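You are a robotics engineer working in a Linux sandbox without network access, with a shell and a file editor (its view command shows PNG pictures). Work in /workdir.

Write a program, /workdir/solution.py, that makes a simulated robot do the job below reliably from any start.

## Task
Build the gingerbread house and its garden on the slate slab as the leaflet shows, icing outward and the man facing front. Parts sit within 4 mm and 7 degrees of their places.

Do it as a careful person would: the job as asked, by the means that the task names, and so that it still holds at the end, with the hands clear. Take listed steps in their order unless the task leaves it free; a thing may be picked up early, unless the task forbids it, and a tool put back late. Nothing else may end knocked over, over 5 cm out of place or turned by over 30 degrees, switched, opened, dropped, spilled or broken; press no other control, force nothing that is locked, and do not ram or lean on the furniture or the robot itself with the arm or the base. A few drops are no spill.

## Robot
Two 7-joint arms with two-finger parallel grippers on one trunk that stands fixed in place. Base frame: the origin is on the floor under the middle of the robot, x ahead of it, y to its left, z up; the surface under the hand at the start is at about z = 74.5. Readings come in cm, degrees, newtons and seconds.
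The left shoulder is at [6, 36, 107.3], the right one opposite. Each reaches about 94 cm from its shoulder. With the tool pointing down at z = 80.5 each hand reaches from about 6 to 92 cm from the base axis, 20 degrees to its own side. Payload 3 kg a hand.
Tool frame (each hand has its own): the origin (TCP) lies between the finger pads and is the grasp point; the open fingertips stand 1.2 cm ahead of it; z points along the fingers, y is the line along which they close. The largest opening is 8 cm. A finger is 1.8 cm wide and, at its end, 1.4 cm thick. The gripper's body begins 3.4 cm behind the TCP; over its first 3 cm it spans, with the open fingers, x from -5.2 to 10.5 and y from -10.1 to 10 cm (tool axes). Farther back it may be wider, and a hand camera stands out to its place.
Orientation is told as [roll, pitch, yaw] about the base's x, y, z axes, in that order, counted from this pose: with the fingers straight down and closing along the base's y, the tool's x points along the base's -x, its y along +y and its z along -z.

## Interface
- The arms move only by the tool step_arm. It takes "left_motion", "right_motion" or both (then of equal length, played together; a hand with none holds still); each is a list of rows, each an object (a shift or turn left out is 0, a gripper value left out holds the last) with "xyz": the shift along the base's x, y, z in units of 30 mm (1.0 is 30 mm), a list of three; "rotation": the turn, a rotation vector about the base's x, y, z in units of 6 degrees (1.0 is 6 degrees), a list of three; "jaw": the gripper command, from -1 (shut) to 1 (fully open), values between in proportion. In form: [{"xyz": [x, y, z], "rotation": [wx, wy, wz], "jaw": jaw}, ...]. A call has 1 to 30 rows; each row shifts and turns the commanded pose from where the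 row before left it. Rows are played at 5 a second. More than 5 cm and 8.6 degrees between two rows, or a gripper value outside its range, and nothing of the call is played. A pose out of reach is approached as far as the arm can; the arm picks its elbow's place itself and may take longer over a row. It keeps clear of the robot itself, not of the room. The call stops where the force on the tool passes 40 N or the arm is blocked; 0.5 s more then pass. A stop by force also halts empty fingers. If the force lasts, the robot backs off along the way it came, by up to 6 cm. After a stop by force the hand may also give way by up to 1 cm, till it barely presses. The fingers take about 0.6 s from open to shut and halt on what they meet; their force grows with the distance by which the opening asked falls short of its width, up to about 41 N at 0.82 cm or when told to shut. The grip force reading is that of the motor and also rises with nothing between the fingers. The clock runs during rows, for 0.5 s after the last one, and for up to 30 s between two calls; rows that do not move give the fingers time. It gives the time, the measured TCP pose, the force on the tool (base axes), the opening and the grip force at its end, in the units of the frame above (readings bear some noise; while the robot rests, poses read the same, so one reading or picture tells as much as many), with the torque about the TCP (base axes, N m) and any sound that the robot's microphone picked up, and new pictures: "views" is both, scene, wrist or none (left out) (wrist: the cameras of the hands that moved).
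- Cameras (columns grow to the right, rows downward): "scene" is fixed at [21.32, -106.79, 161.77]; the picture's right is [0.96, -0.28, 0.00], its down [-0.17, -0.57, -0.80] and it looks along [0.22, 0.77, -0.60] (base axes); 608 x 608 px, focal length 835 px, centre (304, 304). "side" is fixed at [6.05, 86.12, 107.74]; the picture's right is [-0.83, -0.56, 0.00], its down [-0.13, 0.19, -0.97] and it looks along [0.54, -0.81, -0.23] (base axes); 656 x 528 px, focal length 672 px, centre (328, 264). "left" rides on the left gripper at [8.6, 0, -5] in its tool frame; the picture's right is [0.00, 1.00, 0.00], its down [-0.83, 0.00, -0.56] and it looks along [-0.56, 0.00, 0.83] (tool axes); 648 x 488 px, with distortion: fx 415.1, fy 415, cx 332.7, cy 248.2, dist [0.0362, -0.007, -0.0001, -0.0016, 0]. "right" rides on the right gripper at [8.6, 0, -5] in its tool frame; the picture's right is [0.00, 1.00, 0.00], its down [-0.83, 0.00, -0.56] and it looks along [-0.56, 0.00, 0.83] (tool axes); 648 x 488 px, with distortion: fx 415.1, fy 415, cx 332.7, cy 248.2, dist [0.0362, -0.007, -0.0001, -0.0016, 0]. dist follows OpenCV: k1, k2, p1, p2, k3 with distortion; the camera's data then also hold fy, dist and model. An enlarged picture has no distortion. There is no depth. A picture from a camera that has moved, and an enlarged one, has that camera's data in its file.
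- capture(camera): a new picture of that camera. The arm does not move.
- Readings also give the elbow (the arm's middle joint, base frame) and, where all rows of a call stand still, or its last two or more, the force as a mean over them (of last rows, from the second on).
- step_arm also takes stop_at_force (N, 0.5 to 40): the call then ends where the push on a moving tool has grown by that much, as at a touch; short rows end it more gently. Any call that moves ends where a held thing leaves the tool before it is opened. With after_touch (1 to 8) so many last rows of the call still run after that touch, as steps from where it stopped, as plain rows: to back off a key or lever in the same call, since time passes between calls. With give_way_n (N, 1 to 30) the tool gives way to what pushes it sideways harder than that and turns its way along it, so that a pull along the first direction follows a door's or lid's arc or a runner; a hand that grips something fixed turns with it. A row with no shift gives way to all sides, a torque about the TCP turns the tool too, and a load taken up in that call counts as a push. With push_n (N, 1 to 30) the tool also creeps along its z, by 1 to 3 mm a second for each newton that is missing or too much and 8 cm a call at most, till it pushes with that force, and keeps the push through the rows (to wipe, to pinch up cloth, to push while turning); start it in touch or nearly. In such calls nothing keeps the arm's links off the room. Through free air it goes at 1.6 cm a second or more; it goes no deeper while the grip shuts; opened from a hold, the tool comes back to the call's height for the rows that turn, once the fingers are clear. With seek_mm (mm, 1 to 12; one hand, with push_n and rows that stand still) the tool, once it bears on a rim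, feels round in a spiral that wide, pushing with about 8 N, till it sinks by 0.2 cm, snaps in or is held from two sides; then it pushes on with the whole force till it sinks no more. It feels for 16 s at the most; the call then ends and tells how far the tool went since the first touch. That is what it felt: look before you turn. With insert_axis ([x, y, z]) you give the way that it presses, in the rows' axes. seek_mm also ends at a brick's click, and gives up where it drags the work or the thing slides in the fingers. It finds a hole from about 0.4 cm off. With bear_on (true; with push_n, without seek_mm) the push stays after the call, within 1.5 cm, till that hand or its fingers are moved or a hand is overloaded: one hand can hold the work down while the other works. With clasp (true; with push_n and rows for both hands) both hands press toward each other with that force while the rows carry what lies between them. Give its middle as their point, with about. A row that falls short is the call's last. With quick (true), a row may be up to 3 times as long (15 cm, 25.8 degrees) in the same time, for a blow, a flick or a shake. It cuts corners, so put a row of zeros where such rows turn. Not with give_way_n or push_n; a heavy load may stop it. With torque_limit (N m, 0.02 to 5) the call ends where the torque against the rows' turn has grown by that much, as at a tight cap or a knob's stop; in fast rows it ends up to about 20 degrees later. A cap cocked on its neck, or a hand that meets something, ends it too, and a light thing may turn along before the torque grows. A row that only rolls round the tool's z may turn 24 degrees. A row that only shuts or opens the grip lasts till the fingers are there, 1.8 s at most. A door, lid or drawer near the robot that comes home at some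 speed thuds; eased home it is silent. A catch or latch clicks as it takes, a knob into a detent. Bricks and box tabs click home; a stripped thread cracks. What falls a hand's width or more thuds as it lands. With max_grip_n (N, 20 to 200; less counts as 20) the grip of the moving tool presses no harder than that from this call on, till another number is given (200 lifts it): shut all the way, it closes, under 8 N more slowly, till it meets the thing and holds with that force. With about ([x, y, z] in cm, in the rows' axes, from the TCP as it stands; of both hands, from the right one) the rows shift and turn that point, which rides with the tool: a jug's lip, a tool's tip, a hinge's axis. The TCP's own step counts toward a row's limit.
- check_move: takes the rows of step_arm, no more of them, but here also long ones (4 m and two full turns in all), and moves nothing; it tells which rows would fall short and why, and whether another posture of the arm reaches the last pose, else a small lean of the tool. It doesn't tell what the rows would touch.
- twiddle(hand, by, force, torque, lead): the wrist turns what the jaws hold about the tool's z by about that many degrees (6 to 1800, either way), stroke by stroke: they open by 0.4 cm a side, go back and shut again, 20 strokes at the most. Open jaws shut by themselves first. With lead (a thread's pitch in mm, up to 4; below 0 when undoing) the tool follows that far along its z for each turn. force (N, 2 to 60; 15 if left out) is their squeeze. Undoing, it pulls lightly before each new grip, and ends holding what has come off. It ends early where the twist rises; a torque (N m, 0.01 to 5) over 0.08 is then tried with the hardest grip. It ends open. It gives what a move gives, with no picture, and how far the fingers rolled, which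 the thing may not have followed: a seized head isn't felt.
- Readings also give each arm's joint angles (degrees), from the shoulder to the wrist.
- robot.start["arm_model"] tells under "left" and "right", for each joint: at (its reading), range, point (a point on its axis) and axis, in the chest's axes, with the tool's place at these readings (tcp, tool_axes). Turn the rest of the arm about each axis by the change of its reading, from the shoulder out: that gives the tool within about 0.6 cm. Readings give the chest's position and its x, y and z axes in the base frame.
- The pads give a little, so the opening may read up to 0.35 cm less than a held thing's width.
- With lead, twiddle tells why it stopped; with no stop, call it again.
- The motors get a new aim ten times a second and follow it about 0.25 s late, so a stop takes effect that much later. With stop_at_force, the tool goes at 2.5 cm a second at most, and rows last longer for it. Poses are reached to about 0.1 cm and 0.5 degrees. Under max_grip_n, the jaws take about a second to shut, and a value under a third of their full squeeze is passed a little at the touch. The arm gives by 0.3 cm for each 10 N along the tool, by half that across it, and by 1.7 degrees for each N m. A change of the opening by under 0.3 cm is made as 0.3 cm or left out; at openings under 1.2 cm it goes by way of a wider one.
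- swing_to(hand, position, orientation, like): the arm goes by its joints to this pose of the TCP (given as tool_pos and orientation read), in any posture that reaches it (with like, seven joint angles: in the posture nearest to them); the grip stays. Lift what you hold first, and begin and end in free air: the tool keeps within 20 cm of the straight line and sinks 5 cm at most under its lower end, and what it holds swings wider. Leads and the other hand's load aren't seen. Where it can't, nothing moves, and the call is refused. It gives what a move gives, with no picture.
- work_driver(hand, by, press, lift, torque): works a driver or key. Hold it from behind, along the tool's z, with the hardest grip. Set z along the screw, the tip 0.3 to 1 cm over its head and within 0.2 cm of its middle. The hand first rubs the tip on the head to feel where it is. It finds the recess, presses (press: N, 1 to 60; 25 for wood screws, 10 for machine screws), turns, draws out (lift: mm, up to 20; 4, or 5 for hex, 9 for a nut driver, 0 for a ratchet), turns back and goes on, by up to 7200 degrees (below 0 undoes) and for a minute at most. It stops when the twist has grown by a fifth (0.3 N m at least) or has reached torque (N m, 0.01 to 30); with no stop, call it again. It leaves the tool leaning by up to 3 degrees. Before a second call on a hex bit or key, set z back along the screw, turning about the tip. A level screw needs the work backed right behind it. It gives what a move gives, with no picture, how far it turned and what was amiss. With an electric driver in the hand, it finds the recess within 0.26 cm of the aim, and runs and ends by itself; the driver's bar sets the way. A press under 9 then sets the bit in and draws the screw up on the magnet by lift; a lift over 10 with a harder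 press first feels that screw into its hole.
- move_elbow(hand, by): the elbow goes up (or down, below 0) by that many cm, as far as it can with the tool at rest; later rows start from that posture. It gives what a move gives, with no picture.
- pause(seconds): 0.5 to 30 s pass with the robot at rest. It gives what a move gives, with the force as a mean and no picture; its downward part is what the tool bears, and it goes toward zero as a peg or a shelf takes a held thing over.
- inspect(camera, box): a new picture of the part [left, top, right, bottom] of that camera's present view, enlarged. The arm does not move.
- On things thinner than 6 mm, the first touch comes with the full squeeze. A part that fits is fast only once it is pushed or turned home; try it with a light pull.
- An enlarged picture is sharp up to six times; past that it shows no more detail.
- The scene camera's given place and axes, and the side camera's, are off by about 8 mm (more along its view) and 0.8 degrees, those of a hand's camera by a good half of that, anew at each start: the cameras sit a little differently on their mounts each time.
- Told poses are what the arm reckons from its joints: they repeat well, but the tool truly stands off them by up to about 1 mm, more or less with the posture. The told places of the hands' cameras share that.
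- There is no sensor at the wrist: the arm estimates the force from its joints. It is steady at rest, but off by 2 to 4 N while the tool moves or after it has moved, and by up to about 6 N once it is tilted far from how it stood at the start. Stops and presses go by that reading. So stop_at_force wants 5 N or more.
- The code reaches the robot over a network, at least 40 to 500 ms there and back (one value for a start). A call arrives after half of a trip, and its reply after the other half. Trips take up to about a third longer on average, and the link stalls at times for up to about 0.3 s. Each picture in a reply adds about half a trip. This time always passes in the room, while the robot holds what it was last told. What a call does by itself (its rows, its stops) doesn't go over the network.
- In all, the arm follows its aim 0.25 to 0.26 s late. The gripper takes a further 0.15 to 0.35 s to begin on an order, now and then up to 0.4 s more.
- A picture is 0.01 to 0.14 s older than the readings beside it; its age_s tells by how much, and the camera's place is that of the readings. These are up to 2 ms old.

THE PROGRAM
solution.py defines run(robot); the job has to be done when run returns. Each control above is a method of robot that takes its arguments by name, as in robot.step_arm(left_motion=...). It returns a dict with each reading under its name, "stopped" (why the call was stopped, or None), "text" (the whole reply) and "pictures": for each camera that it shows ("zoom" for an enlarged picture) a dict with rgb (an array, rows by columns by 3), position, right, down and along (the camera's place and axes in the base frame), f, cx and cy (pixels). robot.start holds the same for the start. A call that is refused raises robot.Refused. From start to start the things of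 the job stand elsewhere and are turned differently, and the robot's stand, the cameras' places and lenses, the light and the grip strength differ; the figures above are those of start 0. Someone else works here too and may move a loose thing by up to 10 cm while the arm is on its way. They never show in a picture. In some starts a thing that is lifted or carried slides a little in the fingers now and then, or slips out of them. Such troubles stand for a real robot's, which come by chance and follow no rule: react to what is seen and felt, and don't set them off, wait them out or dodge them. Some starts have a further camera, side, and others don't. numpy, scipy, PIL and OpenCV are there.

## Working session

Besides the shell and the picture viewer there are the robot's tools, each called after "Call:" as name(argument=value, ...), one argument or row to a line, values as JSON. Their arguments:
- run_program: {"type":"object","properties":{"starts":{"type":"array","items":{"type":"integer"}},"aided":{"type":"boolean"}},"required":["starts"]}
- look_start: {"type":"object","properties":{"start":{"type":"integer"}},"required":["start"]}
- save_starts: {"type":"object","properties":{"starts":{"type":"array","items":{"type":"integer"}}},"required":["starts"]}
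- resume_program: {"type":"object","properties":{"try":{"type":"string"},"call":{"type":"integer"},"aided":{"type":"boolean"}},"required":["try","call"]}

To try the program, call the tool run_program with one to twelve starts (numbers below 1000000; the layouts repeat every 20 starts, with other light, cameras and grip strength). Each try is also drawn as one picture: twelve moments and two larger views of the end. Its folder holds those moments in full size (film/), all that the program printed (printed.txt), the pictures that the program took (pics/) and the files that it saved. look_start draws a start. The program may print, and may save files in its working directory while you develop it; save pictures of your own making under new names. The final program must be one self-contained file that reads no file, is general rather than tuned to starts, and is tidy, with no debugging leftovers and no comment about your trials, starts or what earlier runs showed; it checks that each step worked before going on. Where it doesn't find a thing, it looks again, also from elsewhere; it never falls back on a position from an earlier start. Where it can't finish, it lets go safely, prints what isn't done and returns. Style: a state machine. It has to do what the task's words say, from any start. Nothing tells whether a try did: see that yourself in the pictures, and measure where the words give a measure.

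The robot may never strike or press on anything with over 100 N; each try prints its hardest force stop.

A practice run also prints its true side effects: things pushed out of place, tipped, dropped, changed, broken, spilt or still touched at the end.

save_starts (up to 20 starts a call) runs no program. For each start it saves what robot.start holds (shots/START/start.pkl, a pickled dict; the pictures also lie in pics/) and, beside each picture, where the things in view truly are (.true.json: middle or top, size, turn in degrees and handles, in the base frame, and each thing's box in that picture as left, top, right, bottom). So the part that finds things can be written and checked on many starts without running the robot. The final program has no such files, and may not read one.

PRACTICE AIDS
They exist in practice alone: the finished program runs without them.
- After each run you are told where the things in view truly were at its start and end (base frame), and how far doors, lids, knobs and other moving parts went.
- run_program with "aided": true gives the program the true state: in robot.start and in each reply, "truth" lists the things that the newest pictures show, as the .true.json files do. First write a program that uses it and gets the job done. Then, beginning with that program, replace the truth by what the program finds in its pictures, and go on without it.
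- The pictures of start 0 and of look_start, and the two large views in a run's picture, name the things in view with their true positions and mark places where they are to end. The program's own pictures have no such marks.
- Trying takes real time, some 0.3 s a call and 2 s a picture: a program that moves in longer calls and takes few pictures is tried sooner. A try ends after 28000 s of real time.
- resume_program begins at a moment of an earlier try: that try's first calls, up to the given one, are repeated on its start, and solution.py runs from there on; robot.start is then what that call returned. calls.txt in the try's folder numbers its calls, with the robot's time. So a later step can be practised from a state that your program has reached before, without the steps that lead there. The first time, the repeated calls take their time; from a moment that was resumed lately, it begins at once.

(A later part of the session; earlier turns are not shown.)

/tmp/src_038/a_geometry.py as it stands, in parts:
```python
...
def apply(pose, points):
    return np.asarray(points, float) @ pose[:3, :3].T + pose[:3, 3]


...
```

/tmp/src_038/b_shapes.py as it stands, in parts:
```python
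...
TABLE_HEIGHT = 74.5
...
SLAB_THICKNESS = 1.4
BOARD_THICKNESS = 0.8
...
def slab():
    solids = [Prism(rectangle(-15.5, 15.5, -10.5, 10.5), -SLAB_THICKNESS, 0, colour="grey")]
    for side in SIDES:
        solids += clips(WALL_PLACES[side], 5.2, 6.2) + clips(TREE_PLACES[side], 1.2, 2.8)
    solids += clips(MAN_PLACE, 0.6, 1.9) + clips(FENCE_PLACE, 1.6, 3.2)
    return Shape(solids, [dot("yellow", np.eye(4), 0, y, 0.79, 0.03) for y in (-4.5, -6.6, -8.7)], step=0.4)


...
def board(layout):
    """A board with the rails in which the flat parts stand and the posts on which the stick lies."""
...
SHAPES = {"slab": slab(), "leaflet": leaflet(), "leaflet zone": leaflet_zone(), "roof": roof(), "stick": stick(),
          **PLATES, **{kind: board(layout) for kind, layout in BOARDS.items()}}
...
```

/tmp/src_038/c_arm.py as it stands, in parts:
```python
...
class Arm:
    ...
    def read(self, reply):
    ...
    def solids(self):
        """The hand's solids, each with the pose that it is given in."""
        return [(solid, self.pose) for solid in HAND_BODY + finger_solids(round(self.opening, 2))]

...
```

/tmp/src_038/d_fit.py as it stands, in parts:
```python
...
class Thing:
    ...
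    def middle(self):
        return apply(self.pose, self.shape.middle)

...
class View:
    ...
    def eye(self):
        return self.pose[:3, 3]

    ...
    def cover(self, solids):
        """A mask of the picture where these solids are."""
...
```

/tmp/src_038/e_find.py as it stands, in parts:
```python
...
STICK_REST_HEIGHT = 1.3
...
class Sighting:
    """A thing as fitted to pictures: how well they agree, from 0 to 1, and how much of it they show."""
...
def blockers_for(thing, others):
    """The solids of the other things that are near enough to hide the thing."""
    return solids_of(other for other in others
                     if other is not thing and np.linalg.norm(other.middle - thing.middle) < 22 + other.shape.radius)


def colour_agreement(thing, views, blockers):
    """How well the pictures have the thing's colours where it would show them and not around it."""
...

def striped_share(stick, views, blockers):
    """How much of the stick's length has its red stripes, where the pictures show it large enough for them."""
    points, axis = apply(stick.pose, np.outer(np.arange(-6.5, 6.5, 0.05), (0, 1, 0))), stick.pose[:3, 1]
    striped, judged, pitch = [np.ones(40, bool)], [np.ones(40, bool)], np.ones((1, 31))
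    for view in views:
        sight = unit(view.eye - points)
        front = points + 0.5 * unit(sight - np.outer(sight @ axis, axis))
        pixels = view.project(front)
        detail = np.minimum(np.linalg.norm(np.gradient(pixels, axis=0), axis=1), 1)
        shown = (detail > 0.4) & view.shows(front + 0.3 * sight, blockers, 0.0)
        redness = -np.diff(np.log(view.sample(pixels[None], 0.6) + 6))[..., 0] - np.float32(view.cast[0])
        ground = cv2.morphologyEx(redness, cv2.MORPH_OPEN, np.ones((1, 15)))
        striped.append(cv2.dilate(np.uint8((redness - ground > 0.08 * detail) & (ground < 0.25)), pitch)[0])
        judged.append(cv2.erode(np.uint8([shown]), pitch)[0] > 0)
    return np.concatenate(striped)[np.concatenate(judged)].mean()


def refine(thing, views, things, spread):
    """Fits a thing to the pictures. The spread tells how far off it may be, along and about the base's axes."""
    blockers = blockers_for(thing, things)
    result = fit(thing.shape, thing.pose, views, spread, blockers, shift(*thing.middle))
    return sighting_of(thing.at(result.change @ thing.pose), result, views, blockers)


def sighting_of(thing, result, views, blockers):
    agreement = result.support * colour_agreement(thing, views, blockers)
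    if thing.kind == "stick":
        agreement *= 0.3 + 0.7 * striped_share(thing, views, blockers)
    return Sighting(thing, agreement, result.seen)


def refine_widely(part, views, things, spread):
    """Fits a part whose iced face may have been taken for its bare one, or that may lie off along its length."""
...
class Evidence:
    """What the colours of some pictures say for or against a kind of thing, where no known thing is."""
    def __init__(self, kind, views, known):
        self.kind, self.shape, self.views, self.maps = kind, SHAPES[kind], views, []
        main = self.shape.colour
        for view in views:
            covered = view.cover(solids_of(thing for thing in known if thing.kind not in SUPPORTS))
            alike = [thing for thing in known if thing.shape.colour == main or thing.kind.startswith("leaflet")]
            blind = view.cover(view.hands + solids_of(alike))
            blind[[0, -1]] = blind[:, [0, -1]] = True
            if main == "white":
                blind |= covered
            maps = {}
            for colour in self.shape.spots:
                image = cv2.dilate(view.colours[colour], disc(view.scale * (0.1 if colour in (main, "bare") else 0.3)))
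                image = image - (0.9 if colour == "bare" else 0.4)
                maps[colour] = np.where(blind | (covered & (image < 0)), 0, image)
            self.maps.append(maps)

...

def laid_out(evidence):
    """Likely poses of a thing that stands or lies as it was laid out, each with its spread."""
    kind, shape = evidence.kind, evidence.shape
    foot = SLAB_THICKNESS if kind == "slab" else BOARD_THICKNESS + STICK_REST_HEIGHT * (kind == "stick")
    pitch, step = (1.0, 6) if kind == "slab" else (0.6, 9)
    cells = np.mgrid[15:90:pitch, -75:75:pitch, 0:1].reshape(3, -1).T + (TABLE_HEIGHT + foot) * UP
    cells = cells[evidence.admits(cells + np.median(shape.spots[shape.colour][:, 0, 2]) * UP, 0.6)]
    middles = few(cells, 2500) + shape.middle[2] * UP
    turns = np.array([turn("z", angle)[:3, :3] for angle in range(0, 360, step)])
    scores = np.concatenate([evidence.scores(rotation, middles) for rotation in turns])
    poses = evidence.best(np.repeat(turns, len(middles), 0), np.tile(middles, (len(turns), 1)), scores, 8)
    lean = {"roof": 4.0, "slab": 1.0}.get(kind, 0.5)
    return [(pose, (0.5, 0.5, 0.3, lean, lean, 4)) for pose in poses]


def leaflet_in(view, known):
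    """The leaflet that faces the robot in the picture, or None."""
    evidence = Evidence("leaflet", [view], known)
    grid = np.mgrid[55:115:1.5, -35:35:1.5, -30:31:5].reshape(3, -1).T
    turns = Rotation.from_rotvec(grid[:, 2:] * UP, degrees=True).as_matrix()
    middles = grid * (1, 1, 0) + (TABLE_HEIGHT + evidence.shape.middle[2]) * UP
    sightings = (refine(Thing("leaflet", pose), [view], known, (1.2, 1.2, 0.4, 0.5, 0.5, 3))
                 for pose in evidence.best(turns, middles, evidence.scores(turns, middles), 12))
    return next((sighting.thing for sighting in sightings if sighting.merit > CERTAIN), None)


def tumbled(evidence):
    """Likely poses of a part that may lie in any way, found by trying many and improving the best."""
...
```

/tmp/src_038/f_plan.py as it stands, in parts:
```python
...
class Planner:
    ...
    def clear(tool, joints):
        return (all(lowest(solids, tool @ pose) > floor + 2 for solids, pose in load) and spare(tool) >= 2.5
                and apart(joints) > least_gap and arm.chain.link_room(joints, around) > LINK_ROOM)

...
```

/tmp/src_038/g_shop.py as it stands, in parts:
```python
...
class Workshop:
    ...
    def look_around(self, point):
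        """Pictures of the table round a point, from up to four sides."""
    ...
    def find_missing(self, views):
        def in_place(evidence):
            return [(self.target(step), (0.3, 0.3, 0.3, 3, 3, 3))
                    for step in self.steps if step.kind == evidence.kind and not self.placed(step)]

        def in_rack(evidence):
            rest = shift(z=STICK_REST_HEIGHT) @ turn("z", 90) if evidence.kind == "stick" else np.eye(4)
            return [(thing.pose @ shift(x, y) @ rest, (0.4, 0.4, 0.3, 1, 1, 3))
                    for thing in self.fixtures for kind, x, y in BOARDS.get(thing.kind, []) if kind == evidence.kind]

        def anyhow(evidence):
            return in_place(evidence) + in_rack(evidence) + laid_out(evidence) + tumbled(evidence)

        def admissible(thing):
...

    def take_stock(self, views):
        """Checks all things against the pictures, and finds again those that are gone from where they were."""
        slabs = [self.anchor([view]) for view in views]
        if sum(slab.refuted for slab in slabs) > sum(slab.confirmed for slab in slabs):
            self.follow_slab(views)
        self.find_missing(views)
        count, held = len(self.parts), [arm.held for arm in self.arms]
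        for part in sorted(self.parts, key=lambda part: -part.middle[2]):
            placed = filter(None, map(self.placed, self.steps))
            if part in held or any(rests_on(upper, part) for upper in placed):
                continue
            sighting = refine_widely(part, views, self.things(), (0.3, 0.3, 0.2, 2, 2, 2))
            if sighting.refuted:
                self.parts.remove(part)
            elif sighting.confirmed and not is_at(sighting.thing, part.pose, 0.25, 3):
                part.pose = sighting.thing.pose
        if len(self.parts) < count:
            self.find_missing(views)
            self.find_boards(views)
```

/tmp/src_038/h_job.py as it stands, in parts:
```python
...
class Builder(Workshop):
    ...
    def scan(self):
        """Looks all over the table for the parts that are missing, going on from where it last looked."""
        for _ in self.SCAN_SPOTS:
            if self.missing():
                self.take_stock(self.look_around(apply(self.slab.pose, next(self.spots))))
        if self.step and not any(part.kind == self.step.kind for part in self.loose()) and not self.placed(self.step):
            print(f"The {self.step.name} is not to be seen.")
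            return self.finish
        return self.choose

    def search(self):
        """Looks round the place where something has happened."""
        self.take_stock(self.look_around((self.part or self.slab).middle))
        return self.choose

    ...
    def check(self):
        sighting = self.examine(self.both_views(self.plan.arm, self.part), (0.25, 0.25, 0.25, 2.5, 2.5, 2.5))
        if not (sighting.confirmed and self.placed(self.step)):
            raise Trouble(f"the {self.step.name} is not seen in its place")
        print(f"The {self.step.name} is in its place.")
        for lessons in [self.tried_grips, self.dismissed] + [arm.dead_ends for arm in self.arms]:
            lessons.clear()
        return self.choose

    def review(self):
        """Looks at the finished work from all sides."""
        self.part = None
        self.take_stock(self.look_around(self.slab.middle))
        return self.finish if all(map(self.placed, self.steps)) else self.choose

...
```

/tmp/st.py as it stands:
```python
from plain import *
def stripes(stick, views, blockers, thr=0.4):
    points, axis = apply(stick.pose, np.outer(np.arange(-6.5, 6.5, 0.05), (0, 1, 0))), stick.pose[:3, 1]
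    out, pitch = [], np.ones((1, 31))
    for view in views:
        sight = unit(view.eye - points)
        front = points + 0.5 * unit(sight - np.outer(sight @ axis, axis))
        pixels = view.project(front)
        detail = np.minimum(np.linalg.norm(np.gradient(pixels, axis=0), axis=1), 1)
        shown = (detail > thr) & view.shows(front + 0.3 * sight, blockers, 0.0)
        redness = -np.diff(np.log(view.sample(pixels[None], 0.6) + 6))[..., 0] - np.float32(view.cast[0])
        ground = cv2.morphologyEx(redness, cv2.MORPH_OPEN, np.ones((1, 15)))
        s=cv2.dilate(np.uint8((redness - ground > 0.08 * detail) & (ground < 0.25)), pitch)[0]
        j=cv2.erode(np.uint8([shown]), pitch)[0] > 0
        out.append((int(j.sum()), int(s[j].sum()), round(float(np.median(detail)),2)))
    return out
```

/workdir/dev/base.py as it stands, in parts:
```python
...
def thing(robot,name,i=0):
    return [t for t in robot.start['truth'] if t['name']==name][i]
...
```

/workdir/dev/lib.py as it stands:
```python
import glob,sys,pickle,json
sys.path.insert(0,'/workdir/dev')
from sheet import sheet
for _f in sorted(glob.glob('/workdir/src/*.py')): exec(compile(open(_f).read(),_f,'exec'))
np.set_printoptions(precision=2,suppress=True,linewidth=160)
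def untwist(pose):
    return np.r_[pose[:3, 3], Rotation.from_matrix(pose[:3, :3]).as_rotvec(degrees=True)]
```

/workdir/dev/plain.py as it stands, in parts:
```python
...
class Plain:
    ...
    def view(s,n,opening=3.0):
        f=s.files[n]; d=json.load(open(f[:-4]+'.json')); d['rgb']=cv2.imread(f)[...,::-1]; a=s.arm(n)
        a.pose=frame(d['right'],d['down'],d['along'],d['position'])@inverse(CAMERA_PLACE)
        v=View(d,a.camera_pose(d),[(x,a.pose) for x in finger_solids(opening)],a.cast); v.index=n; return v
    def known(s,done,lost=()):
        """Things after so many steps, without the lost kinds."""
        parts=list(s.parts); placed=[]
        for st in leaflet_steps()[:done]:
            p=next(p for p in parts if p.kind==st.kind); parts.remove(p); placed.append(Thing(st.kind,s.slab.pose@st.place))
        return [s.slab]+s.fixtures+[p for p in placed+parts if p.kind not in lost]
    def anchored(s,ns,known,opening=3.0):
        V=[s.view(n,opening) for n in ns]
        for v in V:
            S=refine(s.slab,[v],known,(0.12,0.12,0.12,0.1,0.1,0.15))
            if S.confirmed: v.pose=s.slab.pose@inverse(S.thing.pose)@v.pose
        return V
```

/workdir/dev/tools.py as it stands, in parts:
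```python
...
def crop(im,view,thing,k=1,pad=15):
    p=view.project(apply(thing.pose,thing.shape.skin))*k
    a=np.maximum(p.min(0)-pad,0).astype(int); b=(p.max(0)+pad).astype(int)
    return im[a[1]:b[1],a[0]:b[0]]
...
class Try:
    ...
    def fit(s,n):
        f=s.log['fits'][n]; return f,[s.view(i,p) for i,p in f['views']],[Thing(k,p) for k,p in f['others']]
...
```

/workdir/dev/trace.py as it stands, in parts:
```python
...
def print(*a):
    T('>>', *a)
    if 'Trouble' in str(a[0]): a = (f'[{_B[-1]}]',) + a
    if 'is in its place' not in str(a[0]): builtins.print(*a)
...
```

```bash
cd /workdir; export PYTHONPATH=dev:/tmp:$PYTHONPATH; cat dev/ed.py
cat > /tmp/e1.py <<'E'
import re
def sub(f,a,b):
    s=open('src/'+f).read(); assert s.count(a)==1,(f,a,s.count(a)); open('src/'+f,'w').write(s.replace(a,b))
F='e_find.py'
sub(F,'''def striped_share(stick, views, blockers):
    """How much of the stick's length has its red stripes, where the pictures show it large enough for them."""
''','''def stripes_along(stick, views, blockers):
    """For each bit of the stick that a picture shows large enough to tell, whether it has its red stripes."""
''')
sub(F,'''    striped, judged, pitch = [np.ones(40, bool)], [np.ones(40, bool)], np.ones((1, 31))
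''','''    stripes, pitch = [], np.ones((1, 31))
''')
sub(F,'''(detail > 0.4)''','''(detail > 0.3)''')
sub(F,'''        striped.append(cv2.dilate(np.uint8((redness - ground > 0.08 * detail) & (ground < 0.25)), pitch)[0])
        judged.append(cv2.erode(np.uint8([shown]), pitch)[0] > 0)
    return np.concatenate(striped)[np.concatenate(judged)].mean()
''','''        striped = cv2.dilate(np.uint8((redness - ground > 0.08 * detail) & (ground < 0.25)), pitch)
        stripes += list(striped[cv2.erode(np.uint8([shown]), pitch) > 0] > 0)
    return stripes
''')
sub(F,'''    agreement = result.support * colour_agreement(thing, views, blockers)
    if thing.kind == "stick":
        agreement *= 0.3 + 0.7 * striped_share(thing, views, blockers)
    return Sighting(thing, agreement, result.seen)
''','''    agreement = result.support * colour_agreement(thing, views, blockers)
    if thing.kind != "stick":
        return Sighting(thing, agreement, result.seen)
    stripes = stripes_along(thing, views, blockers)
    agreement *= 0.3 + 0.7 * sum(stripes) / (len(stripes) + 10)
    return Sighting(thing, agreement, min(result.seen, len(stripes) / 2))
''')
sub(F,'''                blind |= covered
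''','''                blind |= covered | view.cover([solid for thing in known for solid in thing.solids()[1:]])
''')
sub(F,'''def laid_out(evidence):
    """Likely poses of a thing that stands or lies as it was laid out, each with its spread."""
    kind, shape = evidence.kind, evidence.shape
    foot = SLAB_THICKNESS if kind == "slab" else BOARD_THICKNESS + STICK_REST_HEIGHT * (kind == "stick")
    pitch, step = (1.0, 6) if kind == "slab" else (0.6, 9)
''','''def level_poses(evidence, foot, lean):
    """Likely poses of a thing that is level, with its origin so high above the table; each with its spread."""
    shape = evidence.shape
    pitch, step = (1.0, 6) if evidence.kind == "slab" else (0.6, 9)
''')
sub(F,'''    lean = {"roof": 4.0, "slab": 1.0}.get(kind, 0.5)
    return [(pose, (0.5, 0.5, 0.3, lean, lean, 4)) for pose in poses]
''','''    return [(pose, (0.5, 0.5, 0.3, lean, lean, 4)) for pose in poses]


def laid_out(evidence):
    """Likely poses of a thing that stands or lies as it was laid out."""
    foot = {"slab": SLAB_THICKNESS, "stick": BOARD_THICKNESS + STICK_REST_HEIGHT}.get(evidence.kind, BOARD_THICKNESS)
    return level_poses(evidence, foot, {"roof": 4.0, "slab": 1.0}.get(evidence.kind, 0.5))


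def rolled(evidence):
    """Likely poses of the stick after it has rolled over the table or a board."""
    heights = (0.5, 0.5 + BOARD_THICKNESS) if evidence.kind == "stick" else ()
    return [guess for height in heights for guess in level_poses(evidence, height, 3.0)]
''')
G='g_shop.py'
sub(G,'''            return in_place(evidence) + in_rack(evidence) + laid_out(evidence) + tumbled(evidence)
''','''            return [guess for way in (in_place, in_rack, laid_out, rolled, tumbled) for guess in way(evidence)]
''')
sub(G,'''    def take_stock(self, views):
        """Checks all things against the pictures, and finds again those that are gone from where they were."""
        slabs''','''    def take_stock(self, point):
        """Looks round a point, checks the things near it, and finds again those that are gone from where they were."""
        views = self.look_around(point)
        slabs''')
sub(G,'''        for part in sorted(self.parts, key=lambda part: -part.middle[2]):
''','''        near = [part for part in self.parts if np.linalg.norm(part.middle[:2] - point[:2]) < 24]
        for part in sorted(near, key=lambda part: -part.middle[2]):
''')
H='h_job.py'
sub(H,'self.take_stock(self.look_around(apply(self.slab.pose, next(self.spots))))','self.take_stock(apply(self.slab.pose, next(self.spots)))')
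sub(H,'self.take_stock(self.look_around((self.part or self.slab).middle))','self.take_stock((self.part or self.slab).middle)')
sub(H,'self.take_stock(self.look_around(self.slab.middle))','self.take_stock(self.slab.middle)')
sub(H,'''            lessons.clear()
        return self.choose
''','''            lessons.clear()
        self.step = None
        return self.choose
''')
E
python3 /tmp/e1.py
cat > /tmp/t5.py <<'E'
from plain import *
def groups(R,lo,hi=1e9):
    ns=[n for i,n in enumerate(R.order) if lo<=n<=hi and 'zoom' not in R.files[n] and not(i+1<len(R.order) and 'zoom' in R.files[R.order[i+1]])]
    def aim(n):
        v=R.view(n); return v.eye+v.pose[:3,2]*(TABLE_HEIGHT+4-v.eye[2])/v.pose[2,2]
    G=[]
    for n in ns:
        if G and len(G[-1])<4 and np.linalg.norm(aim(n)-aim(G[-1][0]))<3: G[-1].append(n)
        else: G.append([n])
    return [(g,aim(g[0])) for g in G if len(g)>1]
def hunt(R,ns,K,top=3):
    V=R.anchored(ns,K,0.0); t=time.time(); E=Evidence('stick',V,K); out=[]
    for name,g in (('laid',laid_out),('rolled',rolled),('tumbled',tumbled)):
        for pose,spread in g(E):
            S=refine(Thing('stick',pose),V,K,spread); out.append((S.merit,name,S))
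    out.sort(key=lambda o:-o[0]); txt=[]
    for m,name,S in out[:top]:
        st=stripes_along(S.thing,V,blockers_for(S.thing,K))
        txt.append('%s %s m%.2f str %d/%d'%(name,S.thing.middle.round(1),m,sum(st),len(st)))
    print('  ',ns,'%.0fs'%(time.time()-t),' | '.join(txt),flush=True)
if __name__=='__main__':
    name,lo,hi,done=sys.argv[1],*map(int,sys.argv[2:5])
    R=Plain(name); K=R.known(done,['stick']); print(name,R.slab.middle)
    for g,a in groups(R,lo,hi):
        print(a.round(0),end=''); hunt(R,g,K,2)
E
(python3 /tmp/t5.py 038_start513 355 1200 6 > /tmp/o1.txt 2>&1 &
python3 /tmp/t5.py 038_start519 480 2000 6 > /tmp/o2.txt 2>&1; wait); cat /tmp/o1.txt /tmp/o2.txt
```

```text
def sub(path, old, new):
    s = open(path).read(); assert s.count(old) == 1, (path, old, s.count(old)); open(path, 'w').write(s.replace(old, new))
def between(path, a, b, new):
    s = open(path).read(); assert s.count(a) == 1, (path, a, s.count(a)); i = s.index(a); j = s.index(b, i); open(path, 'w').write(s[:i] + new + s[j:])
038_start513 [57.19 -2.16 75.6 ]
[ 63. -20.  78.]   [363, 365, 368, 371] 8s rolled [ 61.  -22.3  75. ] m0.78 str 1040/1040 | rolled [ 61.  -22.4  75.1] m0.77 str 1040/1040
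[67. 29. 78.]   [396, 398, 401, 404] 7s rolled [67.7 27.8 75. ] m0.18 str 94/583 | rolled [67.7 28.1 75.5] m0.13 str 35/1040
[42. 68. 78.]   [426, 429, 432, 435] 4s tumbled [66.1 34.  78.3] m0.18 str 47/260 | laid [66.  35.9 76. ] m0.17 str 70/194
[46. 32. 78.]   [460, 463, 466, 470] 6s rolled [67.8 27.9 75.2] m0.23 str 32/354 | laid [28.4 72.7 76.3] m0.14 str 0/178
[57. 31. 78.]   [472, 475, 479, 482] 6s laid [66.2 34.7 76.2] m0.13 str 164/951 | rolled [45.4 25.4 74.9] m0.08 str 0/554
[ 56. -34.  78.]   [487, 490, 494, 498] 7s rolled [ 61.  -22.4  75.1] m0.68 str 1040/1040 | rolled [ 61.  -22.4  75.1] m0.68 str 1040/1040
[ 63. -68.  78.]   [514, 516, 519, 521] 4s rolled [ 60.8 -22.3  75. ] m0.53 str 260/260 | rolled [ 60.8 -22.3  75. ] m0.53 str 260/260
[ 57. -27.  78.]   [543, 546, 549, 553] 7s rolled [ 60.9 -22.4  75. ] m0.74 str 1040/1040 | rolled [ 60.9 -22.4  75. ] m0.73 str 1040/1040
[59. 26. 78.]   [577, 581, 585, 588] 6s laid [67.1 -1.2 77.2] m0.08 str 0/55 | rolled [45.7 23.4 74.9] m0.06 str 0/548
[41. 63. 78.]   [608, 612, 615, 618] 5s rolled [71.5 28.1 75. ] m0.22 str 21/260 | rolled [71.5 28.1 75. ] m0.22 str 21/260
[66. 34. 78.]   [642, 644, 647, 650] 6s rolled [60.2 26.8 75.5] m0.13 str 0/995 | rolled [60.2 26.8 75.5] m0.13 str 0/994
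[70. 73. 78.]   [669, 671, 674, 677] 1s tumbled [89.7 40.6 86.7] m0.00 str 0/0 | tumbled [39.9 63.6 85.8] m0.00 str 0/0
[56. -2. 78.]   [684, 686, 689, 692] 8s rolled [ 60.9 -22.4  75.1] m0.74 str 899/901 | rolled [ 60.9 -22.4  75.1] m0.73 str 892/899
[ 60. -22.  78.]   [707, 710, 713, 716] 8s rolled [ 63.2 -22.8  75. ] m0.77 str 1040/1040 | rolled [ 63.2 -22.8  75. ] m0.77 str 1040/1040
[ 62. -23.  78.]   [726, 729, 732, 735] 7s rolled [ 63.2 -22.8  75. ] m0.76 str 1040/1040 | rolled [ 63.2 -22.8  75. ] m0.76 str 1040/1040
[67. 30. 78.]   [759, 761, 764, 767] 7s rolled [67.6 29.7 75.1] m0.15 str 0/554 | rolled [67.6 29.7 75.1] m0.15 str 0/552
[75. 19. 78.]   [769, 771, 774, 777] 6s rolled [28.3  5.4 75.1] m0.20 str 51/114 | rolled [68.  27.9 74.9] m0.18 str 16/755
[37. 10. 78.]   [808, 813, 816, 819] 7s rolled [ 63.  -22.7  75.1] m0.76 str 201/201 | rolled [ 63.  -22.7  75.1] m0.76 str 200/200
[66. 27. 78.]   [843, 845, 848, 851] 6s rolled [67.6 29.8 75.1] m0.16 str 19/556 | rolled [68.  27.8 75. ] m0.14 str 102/498
[ 74. -22.  78.]   [857, 860, 864, 867] 8s rolled [ 63.2 -22.8  75.1] m0.81 str 1040/1040 | rolled [ 63.2 -22.8  75. ] m0.81 str 1040/1040
[ 62. -23.  78.]   [881, 883, 886, 889] 8s rolled [ 64.7 -23.2  75. ] m0.76 str 1032/1040 | rolled [ 64.7 -23.2  75. ] m0.75 str 1025/1040
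[ 69. -26.  78.]   [896, 899] 4s rolled [ 64.7 -23.2  75.1] m0.81 str 315/324 | rolled [ 64.7 -23.2  75.1] m0.80 str 305/322
[57. -2. 78.]   [910, 917, 922] 7s tumbled [48.4 -7.2 84.4] m0.16 str 101/250 | rolled [ 36.6 -11.7  74.7] m0.12 str 69/515
038_start519 [48.88 -7.7  75.6 ]
[ 57. -43.  78.]   [488, 491, 494, 498] 6s rolled [62.1 12.6 75.9] m0.17 str 18/89 | rolled [62.  12.6 75.9] m0.16 str 17/142
[66. -6. 78.]   [527, 529, 533, 535] 4s rolled [80.6 54.8 76. ] m0.48 str 70/70 | rolled [78.8 54.7 75.9] m0.37 str 38/38
[42. 22. 78.]   [558, 562, 566, 569] 6s laid [23.  64.8 76.2] m0.20 str 37/139 | rolled [69.6 68.3 75.4] m0.19 str 81/210
[46. 25. 78.]   [571, 574, 578, 581] 7s rolled [26.  67.8 75.4] m0.22 str 32/120 | rolled [64.6 19.6 75.1] m0.20 str 16/575
[ 52. -40.  78.]   [585, 588, 592, 595] 4s tumbled [ 58.8 -72.8  81.2] m0.12 str 0/361 | tumbled [ 58.4 -70.6  85.7] m0.06 str 0/61
[64. 10. 78.]   [620, 623, 626, 629] 8s laid [16.7 32.6 76.7] m0.17 str 0/49 | rolled [65.  19.8 75.6] m0.17 str 18/1040
[21. 24. 78.]   [650, 654, 657, 660] 5s laid [41.2 52.3 75.6] m0.13 str 399/520 | laid [41.2 52.4 75.5] m0.12 str 390/520
[49. -8. 78.]   [667, 669, 672, 675] 6s rolled [69.6 56.3 74.9] m0.28 str 124/154 | rolled [ 76.3 -19.   75.1] m0.22 str 0/177
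[ 56. -55.  78.]   [699, 702, 705, 708] 5s laid [40.2 10.2 76.6] m0.16 str 0/66 | rolled [39.9 11.  76. ] m0.16 str 3/74
[44. -6. 78.]   [736, 738, 741, 744] 6s rolled [67.2 54.4 76. ] m0.19 str 122/260 | laid [66.6 52.5 76.8] m0.18 str 118/260
[65. 14. 78.]   [749, 751, 755, 757] 7s laid [67.  64.2 76.3] m0.19 str 141/260 | rolled [77.  -3.8 75.4] m0.18 str 0/791
[ 69. -27.  78.]   [764, 767, 770, 773] 5s rolled [ 76.2 -20.3  75.2] m0.14 str 0/185 | laid [ 75.6 -18.9  75.7] m0.13 str 0/1040
[64. 20. 78.]   [796, 798, 801, 804] 5s laid [70.  67.2 76.3] m0.22 str 122/202 | laid [70.  67.3 76.3] m0.19 str 97/199
[53. 43. 78.]   [809, 813, 817, 821] 6s rolled [49.  19.8 75.6] m0.14 str 19/454 | rolled [49.2 24.7 75.5] m0.12 str 38/581
[59.  9. 78.]   [841, 844, 847, 849] 8s rolled [56.7 22.6 75.2] m0.14 str 0/521 | rolled [56.6 29.3 75.6] m0.13 str 43/407
[ 61. -57.  78.]   [855, 859, 862, 865] 5s tumbled [ 79.9 -31.3  75.2] m0.14 str 88/443 | laid [ 81.  -31.5  75.3] m0.13 str 56/388
[46. 25. 78.]   [870, 873, 876, 879] 8s laid [27.5 66.2 76.3] m0.20 str 67/150 | rolled [64.6 20.5 75.1] m0.17 str 0/542
[ 52. -40.  78.]   [883, 886, 890, 894] 5s tumbled [ 58.5 -75.3  81.9] m0.23 str 0/74 | rolled [ 81.1 -31.5  75.2] m0.14 str 30/280
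[ 59. -75.  78.]   [910, 912, 915, 917] 4s tumbled [ 80.5 -32.2  75.7] m0.15 str 35/260 | rolled [ 80.6 -32.   75.6] m0.14 str 35/260
[ 52. -32.  78.]   [935, 938, 941, 944] 9s rolled [44.6 -6.6 75.6] m0.26 str 256/393 | rolled [ 76.3 -16.9  75.2] m0.25 str 0/271
[48. 20. 78.]   [968, 971, 973, 976] 8s rolled [49.2 19.  75.1] m0.19 str 32/459 | rolled [49.2 19.  75.1] m0.16 str 0/457
[49. -8. 78.]   [986, 988, 991, 994] 6s rolled [71.8 54.  75.9] m0.25 str 185/260 | laid [67.6 52.3 76.6] m0.25 str 93/155
[ 57. -57.  78.]   [1012, 1015, 1018, 1021] 4s rolled [ 80.1 -31.1  74.9] m0.14 str 33/260 | rolled [ 83.  -31.1  74.8] m0.13 str 0/228
[ 23. -67.  78.]   [1038, 1041, 1044, 1046] 3s rolled [40.9 -9.5 75.4] m0.12 str 10/69 | laid [ 39.8 -12.1  76.5] m0.11 str 39/232
[ 51. -29.  78.]   [1072, 1075, 1079, 1082] 9s rolled [ 76.2 -16.3  75.3] m0.25 str 0/481 | rolled [ 76.2 -18.1  75.2] m0.25 str 0/382
[48. 20. 78.]   [1106, 1109, 1111, 1114] 8s rolled [49.4 19.2 75.6] m0.15 str 19/1040 | rolled [49.4 19.2 75.6] m0.15 str 18/1040
[79. 58. 78.]   [1134, 1137, 1140, 1143] 1s 
[65. 14. 78.]   [1146, 1148, 1151, 1153] 6s rolled [77.  -2.8 75.4] m0.17 str 0/825 | rolled [76.9 -5.1 75.4] m0.17 str 0/740
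[69. 61. 78.]   [1167, 1169, 1172, 1175] 1s tumbled [82.4 66.3 90.1] m0.05 str 403/748 | tumbled [29.6 70.9 88.3] m0.00 str 0/0
```

```bash
cd /workdir; export PYTHONPATH=dev:/tmp:$PYTHONPATH
cat > /tmp/t6.py <<'E'
from tools import *
import os
for d in sorted(glob.glob('runs/0[23]*/log.pkl')):
    name=d.split('/')[1]
    try: R=Try(name+'/'[:0]) if len(glob.glob('runs/'+name+'*'))==1 else None
    except Exception as e: print(name,'ERR',e); continue
    if R is None: continue
    out=[]
    for n,f in enumerate(R.log['fits']):
        if f.get('kind')=='stick':
            try: f,V,O=R.fit(n)
            except Exception as e: out.append('ERR'); continue
            O=[o for o in O if o.kind in SHAPES] 
            t=Thing('stick',f['result']); st=stripes_along(t,V,blockers_for(t,O))
            out.append('%s %.2f %d/%d'%(R.log['views'][V[0].index]['state'][:5],f['merit'],sum(st),len(st)))
    print(name,' | '.join(out))
E
python3 /tmp/t6.py 2>&1 | cut -c1-330
```

```text
020_start32 searc 0.86 0/0 | searc 0.61 0/0 | locat 0.85 250/260 | reach 0.72 251/260 | grasp 0.67 164/172 | carry 0.58 259/266 | inser 0.66 260/267 | check 0.70 516/520 | revie 0.67 1030/1040
020_start33 searc 0.00 0/0 | locat 0.87 247/260 | reach 0.68 249/260 | grasp 0.42 89/129 | carry 0.64 292/298 | inser 0.78 291/297 | check 0.79 513/520 | searc 0.65 431/431 | searc 0.40 260/260 | searc 0.73 956/998 | revie 0.67 1027/1040
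020_start34 locat 0.62 260/260 | reach 0.71 250/260 | grasp 0.55 189/196 | carry 0.71 348/363 | inser 0.74 353/368 | check 0.75 482/496 | revie 0.67 980/991
020_start35 locat 0.57 260/260 | reach 0.72 250/260 | grasp 0.62 150/150 | carry 0.65 299/306 | inser 0.69 252/260 | check 0.75 507/520 | searc 0.85 260/260 | searc 0.84 260/260 | searc 0.84 225/225 | searc 0.44 141/141 | revie 0.68 1019/1040
020_start36 locat 0.86 247/260 | reach 0.70 248/260 | grasp 0.49 88/104 | carry 0.59 279/286 | inser 0.61 260/266 | check 0.71 514/520 | searc 0.00 0/0 | searc 0.00 0/0 | searc 0.70 1007/1022 | revie 0.66 971/1040
Traceback (most recent call last):
  File "/tmp/t6.py", line 15, in <module>
    out.append('%s %.2f %d/%d'%(R.log['views'][V[0].index]['state'][:5],f['merit'],sum(st),len(st)))
                                               ~^^^
IndexError: list index out of range
```

```bash
cd /workdir; export PYTHONPATH=dev:/tmp:$PYTHONPATH
sed -i "s/            O=\[o for o in O if o.kind in SHAPES\] /            if not V: continue\n            O=[o for o in O if o.kind in SHAPES]/" /tmp/t6.py; python3 /tmp/t6.py 2>&1 | cut -c1-300 | tail -n +6
```

```text
020_start37 searc 0.52 989/989 | locat 0.64 243/243 | reach 0.72 253/260 | grasp 0.51 168/174 | carry 0.56 331/337 | inser 0.63 326/331 | check 0.71 516/520 | searc 0.46 260/260 | revie 0.15 183/1040 | searc 0.24 0/230 | searc 0.11 52/686 | searc 0.32 0/260 | searc 0.39 0/1040 | searc 0.39 0/260 | s
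020_start38 locat 0.83 254/260 | reach 0.79 248/260 | grasp 0.69 153/161 | carry 0.69 319/326 | inser 0.78 272/280 | check 0.70 514/520 | revie 0.66 1034/1040
020_start39 locat 0.84 247/260 | reach 0.69 252/260 | grasp 0.55 133/164 | carry 0.63 268/274 | inser 0.76 261/269 | check 0.74 507/520 | revie 0.67 1027/1040
020_start40 locat 0.82 247/260 | reach 0.68 256/260 | grasp 0.61 133/142 | carry 0.53 253/260 | inser 0.67 244/251 | check 0.64 509/520 | revie 0.69 1028/1040
020_start41 locat 0.76 248/260 | reach 0.70 251/260 | grasp 0.69 147/155 | carry 0.59 261/268 | inser 0.69 254/262 | check 0.69 507/520 | revie 0.69 1026/1040
020_start42 locat 0.84 247/260 | reach 0.74 250/260 | grasp 0.71 168/176 | carry 0.63 285/293 | inser 0.71 277/285 | check 0.70 507/520 | revie 0.67 1035/1040
020_start43 locat 0.16 0/260 | locat 0.17 0/260 | locat 0.01 16/260 | searc 0.63 1036/1040 | locat 0.84 247/260 | reach 0.73 252/260 | grasp 0.73 145/153 | carry 0.53 246/253 | inser 0.69 242/249 | check 0.68 512/520 | revie 0.70 1029/1040
022_start37 searc 0.51 986/988 | searc 0.54 980/980 | locat 0.75 247/260 | reach 0.76 251/260 | grasp 0.72 142/148 | carry 0.57 258/265 | inser 0.70 250/257 | check 0.73 508/520 | revie 0.67 1027/1040
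024_start52 searc 0.89 0/0 | searc 0.62 59/59 | locat 0.85 254/260 | reach 0.79 247/260 | grasp 0.73 162/171 | carry 0.65 256/264 | inser 0.69 259/267 | check 0.72 514/520 | searc 0.69 504/520 | searc 0.68 374/374 | revie 0.66 1020/1040
024_start55 searc 0.79 0/0 | locat 0.85 247/260 | reach 0.76 248/260 | grasp 0.73 148/155 | carry 0.59 260/267 | inser 0.70 255/262 | check 0.73 507/520 | searc 0.57 421/438 | searc 0.70 322/336 | revie 0.67 1018/1040
024_start56 searc 0.89 0/0 | locat 0.83 254/260 | reach 0.74 235/260 | grasp 0.51 179/206 | carry 0.64 317/325 | inser 0.66 294/301 | check 0.72 510/520 | searc 0.65 666/669 | searc 0.64 795/799 | revie 0.60 1010/1040
024_start58 searc 0.58 0/0 | locat 0.53 194/260 | reach 0.67 224/224 | grasp 0.60 203/203 | carry 0.46 307/379 | align 0.46 349/395 | align 0.43 343/389 | inser 0.51 301/390 | check 0.55 375/461 | searc 0.46 362/503 | searc 0.31 0/355 | revie 0.37 0/1040 | locat 0.31 0/260 | locat 0.33 0/260 | locat
026_start114 
027_start107 searc 0.41 838/856 | locat 0.78 249/260 | reach 0.70 254/260 | grasp 0.72 157/166 | carry 0.70 260/266 | inser 0.75 260/266 | check 0.72 421/434 | revie 0.58 985/1040
027_start110 searc 0.63 1034/1040 | locat 0.78 247/260 | reach 0.74 247/260 | grasp 0.66 140/149 | carry 0.62 277/285 | inser 0.69 251/259 | check 0.71 508/520 | revie 0.61 1024/1040
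027_start114 locat 0.56 260/260 | reach 0.75 255/260 | grasp 0.69 142/151 | carry 0.64 242/249 | inser 0.76 243/250 | check 0.75 421/428 | revie 0.31 613/977
030_start203 
031_start212 scan 0.84 0/104
031_start214 
036_start407 locat 0.83 248/260 | reach 0.74 247/260 | grasp 0.75 146/154 | searc 0.57 43/43 | locat 0.86 251/260 | reach 0.67 234/260 | grasp 0.70 177/177
037_start414 locat 0.81 247/260 | reach 0.73 248/260 | grasp 0.72 146/154 | searc 0.37 0/0 | locat 0.08 48/260 | locat 0.00 0/260 | locat 0.03 0/260 | searc 0.76 1040/1040 | locat 0.92 260/260 | reach 0.84 211/211 | grasp 0.77 185/185
```

```bash
cd /workdir; export PYTHONPATH=dev:/tmp:$PYTHONPATH
python3 - <<'E'
from ed import *
sub('src/e_find.py','min(result.seen, len(stripes) / 2))','min(result.seen, max(len(stripes) - 80, 0)))')
E
cat > /tmp/t7.py <<'E'
from tools import *
R=Try('031_start212')
n=[n for n,f in enumerate(R.log['fits']) if f.get('kind')=='stick'][0]
f,V,O=R.fit(n); t=Thing('stick',f['result']); print(t.middle)
ims=[]
for v in V:
    st=stripes_along(t,[v],blockers_for(t,O)); print(v.eye.round(0),sum(st),len(st))
    if len(st): ims.append(cv2.resize(crop(v.rgb.astype('u1'),v,t,1,25),None,fx=4,fy=4,interpolation=cv2.INTER_CUBIC))
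cv2.imwrite('/tmp/s.png',ims[0][...,::-1])
E
python3 /tmp/t7.py
cat > /tmp/t8.py <<'E'
from st import *
from t5 import groups
# true stick in its rack or in its place, seen in all search pictures of the untraced runs
rows=[]
for name,lo,hi,done in (('038_start511',680,930,12),('034_start203',0,0,0)):
    if not hi: continue
    R=Plain(name); K=R.known(done,['fence']); p=next(p for p in K if p.kind=='stick')
    for g,a in groups(R,lo,hi):
        V=R.anchored(g,K,0.0); S=refine_widely(p,V,K,(0.3,0.3,0.2,2,2,2))
        print(g,a.round(0),'dist %.0f'%np.linalg.norm((a-p.middle)[:2]),'agr %.2f seen %.0f'%(S.agreement,S.seen),stripes(S.thing,V,blockers_for(p,K),0.3))
E
python3 /tmp/t8.py
```

```text
[ 52.5  -24.8   76.63]
[ 33.  25. 112.] 0 0
[ 61.  10. 116.] 0 0
[ 64.  46. 111.] 0 104
[ 42.   6. 112.] 0 0
[685, 688, 691, 694] [ 66. -33.  78.] dist 33 agr 0.07 seen 45 [(0, 0, 0.72), (0, 0, 0.41), (0, 0, 0.98), (237, 0, 0.47)]
[719, 721, 724, 726] [70. 15. 78.] dist 19 agr 0.63 seen 312 [(260, 259, 0.81), (260, 255, 0.85), (50, 50, 0.43), (182, 182, 1.0)]
[754, 757, 760, 764] [ 49. -14.  78.] dist 17 agr 0.65 seen 311 [(209, 209, 0.34), (260, 260, 0.58), (260, 256, 0.84), (0, 0, 0.42)]
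[778, 781, 784, 788] [ 67. -32.  78.] dist 32 agr 0.07 seen 61 [(0, 0, 0.77), (0, 0, 0.41), (0, 0, 0.95), (260, 0, 0.49)]
[793, 797, 800, 803] [52. 31. 78.] dist 32 agr 0.09 seen 24 [(0, 0, 0.53), (0, 0, 1.0), (112, 26, 0.44), (0, 0, 0.91)]
[809, 812, 815, 818] [ 60. -33.  78.] dist 32 agr 0.23 seen 6 [(0, 0, 0.58), (0, 0, 0.43), (0, 0, 1.0), (86, 86, 0.43)]
[841, 846] [53. 31. 78.] dist 32 agr 0.69 seen 20 [(0, 0, 1.0), (100, 100, 0.51)]
[849, 852, 855] [53. 27. 78.] dist 29 agr 0.20 seen 40 [(0, 0, 1.0), (212, 106, 0.45), (0, 0, 0.83)]
[873, 876, 879, 882] [82. 39. 78.] dist 46 agr 0.00 seen 0 [(0, 0, 1.0), (0, 0, 1.0), (0, 0, 0.44), (0, 0, 1.0)]
[891, 893, 896, 899] [56. -1. 78.] dist 3 agr 0.66 seen 498 [(260, 250, 0.43), (260, 260, 0.66), (260, 260, 0.59), (260, 251, 0.54)]
[906, 913, 916, 919] [ 65. -29.  78.] dist 29 agr 0.00 seen 0 [(0, 0, 1.0), (0, 0, 0.71), (0, 0, 0.42), (0, 0, 1.0)]
```

View /tmp/s.png

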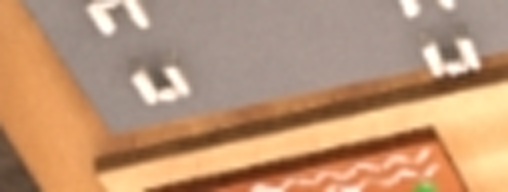

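```bash
cd /workdir; export PYTHONPATH=dev:/tmp:$PYTHONPATH; export OMP_NUM_THREADS=1 OPENBLAS_NUM_THREADS=1
cat > /tmp/t9.py <<'E'
from plain import *
for f in sorted(glob.glob('/tmp/plain_*.pkl')):
    R=Plain(f[11:-4]); V=[R.view(n,8) for n in R.survey]; old=[p for p in R.parts if p.kind=='stick']
    K=[R.slab,R.fixtures[0]]; out=[]
    for known in (K,K+[p for p in R.parts if p.kind!='stick']):
        S=sorted((refine(Thing('stick',pose),V,known,spread) for pose,spread in laid_out(Evidence('stick',V,known))),key=lambda s:-s.merit)
        true=[s.merit for s in S if old and np.linalg.norm(s.thing.middle-old[0].middle)<2.5]; false=[s.merit for s in S if s.merit not in true]
        out.append('true %.2f false %.2f'%(max(true,default=0),max(false,default=0)))
    print(R.name,' | '.join(out),flush=True)
E
(python3 /tmp/t9.py > /tmp/o1.txt 2>&1 &
python3 /tmp/t5.py 034_start307 630 2000 6 > /tmp/o2.txt 2>&1; wait); cat /tmp/o1.txt; cut -c1-110 /tmp/o2.txt
```

```text
034_start203 true 0.64 false 0.43 | true 0.64 false 0.43
034_start212 true 0.45 false 0.29 | true 0.00 false 0.29
034_start214 true 0.00 false 0.16 | true 0.00 false 0.13
034_start304 true 0.66 false 0.40 | true 0.66 false 0.38
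034_start306 true 0.49 false 0.34 | true 0.49 false 0.34
034_start307 true 0.49 false 0.23 | true 0.49 false 0.36
034_start308 true 0.59 false 0.44 | true 0.58 false 0.36
034_start309 true 0.52 false 0.34 | true 0.52 false 0.39
034_start311 true 0.66 false 0.41 | true 0.66 false 0.41
034_start313 true 0.67 false 0.39 | true 0.67 false 0.39
034_start319 true 0.65 false 0.38 | true 0.65 false 0.42
034_start323 true 0.68 false 0.44 | true 0.68 false 0.45
035_start400 true 0.52 false 0.33 | true 0.51 false 0.33
035_start401 true 0.52 false 0.32 | true 0.52 false 0.27
035_start402 true 0.67 false 0.43 | true 0.68 false 0.43
035_start405 true 0.65 false 0.41 | true 0.65 false 0.42
035_start407 true 0.69 false 0.41 | true 0.69 false 0.38
035_start410 true 0.67 false 0.42 | true 0.67 false 0.42
035_start412 true 0.54 false 0.23 | true 0.54 false 0.31
035_start414 true 0.54 false 0.33 | true 0.70 false 0.39
035_start415 true 0.51 false 0.25 | true 0.51 false 0.33
035_start416 true 0.65 false 0.40 | true 0.65 false 0.40
035_start417 true 0.67 false 0.41 | true 0.67 false 0.44
035_start418 true 0.65 false 0.37 | true 0.66 false 0.34
038_start503 true 0.64 false 0.15 | true 0.64 false 0.40
038_start504 true 0.64 false 0.32 | true 0.64 false 0.32
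038_start506 true 0.63 false 0.40 | true 0.63 false 0.40
038_start508 true 0.63 false 0.34 | true 0.64 false 0.40
038_start509 true 0.46 false 0.29 | true 0.46 false 0.29
038_start511 true 0.63 false 0.31 | true 0.63 false 0.37
038_start513 true 0.57 false 0.34 | true 0.57 false 0.34
038_start519 true 0.73 false 0.47 | true 0.73 false 0.47
038_start520 true 0.51 false 0.34 | true 0.51 false 0.34
038_start527 true 0.61 false 0.35 | true 0.61 false 0.37
038_start534 true 0.65 false 0.39 | true 0.65 false 0.38
038_start536 true 0.72 false 0.37 | true 0.72 false 0.39
034_start307 [38.43 -4.74 75.6 ]
[ 47. -34.  78.]   [636, 639, 642, 646] 8s rolled [ 66.7 -16.1  75.3] m0.21 str 0/567 | rolled [ 66.9 -22.2  7
[32. -3. 78.]   [670, 673, 678, 683] 5s rolled [52.3 18.9 76.1] m0.18 str 35/309 | laid [29.4 19.1 76.9] m0.16
[38. 27. 78.]   [689, 692, 695, 698] 7s laid [52.6 25.5 76.1] m0.20 str 295/1040 | laid [52.6 25.5 76.2] m0.20
[19. -3. 78.]   [722, 725, 727] 3s rolled [44.9 15.5 74.9] m0.02 str 0/115 | laid [ 21.7 -50.6  76.7] m0.00 st
[44. 21. 78.]   [747, 756, 760, 763] 7s laid [37.8 21.2 76.7] m0.12 str 18/995 | laid [62.7 67.6 76.2] m0.09 s
[61. 65. 78.]   [782, 784, 787, 790] 1s tumbled [83.1 44.1 81.6] m0.02 str 0/260 | tumbled [21.8 74.5 88.1] m0
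[46. 21. 78.]   [818, 821, 824, 827] 7s tumbled [44.7 19.6 75.4] m0.11 str 105/785 | rolled [37.2 19.9 75.4] m
[39. 27. 78.]   [831, 834, 837, 840] 7s rolled [37.2 23.6 75. ] m0.20 str 51/570 | laid [52.6 25.5 76.2] m0.19
[ 38. -36.  78.]   [845, 848, 851, 854] 5s rolled [ 66.6 -15.4  75.3] m0.22 str 0/343 | rolled [ 66.2 -12.6  7
[ 46. -69.  78.]   [870, 873, 876, 879] 4s rolled [ 73.1 -27.9  75. ] m0.12 str 9/190 | rolled [ 73.2 -28.2  7
[39. 27. 78.]   [884, 887, 890, 893] 7s laid [52.6 25.5 76.1] m0.20 str 325/1040 | laid [52.5 24.3 76.2] m0.18
[ 38. -37.  78.]   [898, 901, 905, 908] 4s tumbled [ 46.6 -70.3  81.1] m0.15 str 0/304 | rolled [47.9 12.  76.
[ 46. -70.  78.]   [925, 928, 931, 934] 4s rolled [ 71.3 -27.9  74.9] m0.15 str 38/260 | rolled [ 72.1 -28.1  
[ 41. -26.  78.]   [959, 962, 965, 968] 6s rolled [ 66.7 -13.7  75.2] m0.26 str 0/462 | rolled [ 66.4 -16.1  7
[ 48. -65.  78.]   [987, 990, 993, 997] 4s tumbled [ 73.4 -27.9  75. ] m0.14 str 28/260 | rolled [ 73.3 -27.9 
[ 40. -39.  78.]   [1012, 1015, 1018, 1021] 5s laid [35.2 12.1 76.7] m0.12 str 0/153 | rolled [ 48.1 -75.   74
[ 47. -70.  78.]   [1037, 1041, 1044, 1047] 4s rolled [ 73.1 -27.9  75. ] m0.14 str 18/235 | rolled [ 70.5 -28
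[ 42. -22.  78.]   [1065, 1068, 1071, 1074] 8s rolled [ 66.5 -17.   75.5] m0.24 str 0/1040 | laid [ 66.5 -18. 
[39. 27. 78.]   [1078, 1081, 1084, 1088] 6s laid [52.6 25.3 76.2] m0.19 str 268/1040 | laid [52.6 25.3 76.2] m
[ 38. -37.  78.]   [1093, 1096, 1099, 1102] 4s tumbled [ 46.6 -70.5  81. ] m0.17 str 0/172 | laid [34.5 12.  7
[ 46. -69.  78.]   [1123, 1126, 1129, 1132] 3s rolled [ 73.2 -28.   75.1] m0.15 str 34/223 | rolled [ 72.1 -28
[ 40. -30.  78.]   [1161, 1164, 1167, 1170] 5s rolled [ 66.7 -15.3  75.3] m0.24 str 0/476 | tumbled [ 47.8 -66
[ 47. -66.  78.]   [1191, 1194, 1197, 1201] 4s rolled [ 73.5 -28.3  75.3] m0.16 str 36/245 | rolled [ 73.4 -28
[ 75. -32.  78.]   [1222, 1225, 1228, 1231] 4s tumbled [ 70.5 -14.2  83.4] m0.07 str 37/305 | tumbled [ 59.5 -
[ 56. -75.  78.]   [1248, 1251, 1254, 1256] 4s laid [ 78.5 -30.   76.6] m0.17 str 16/260 | tumbled [ 73.3 -36.
```

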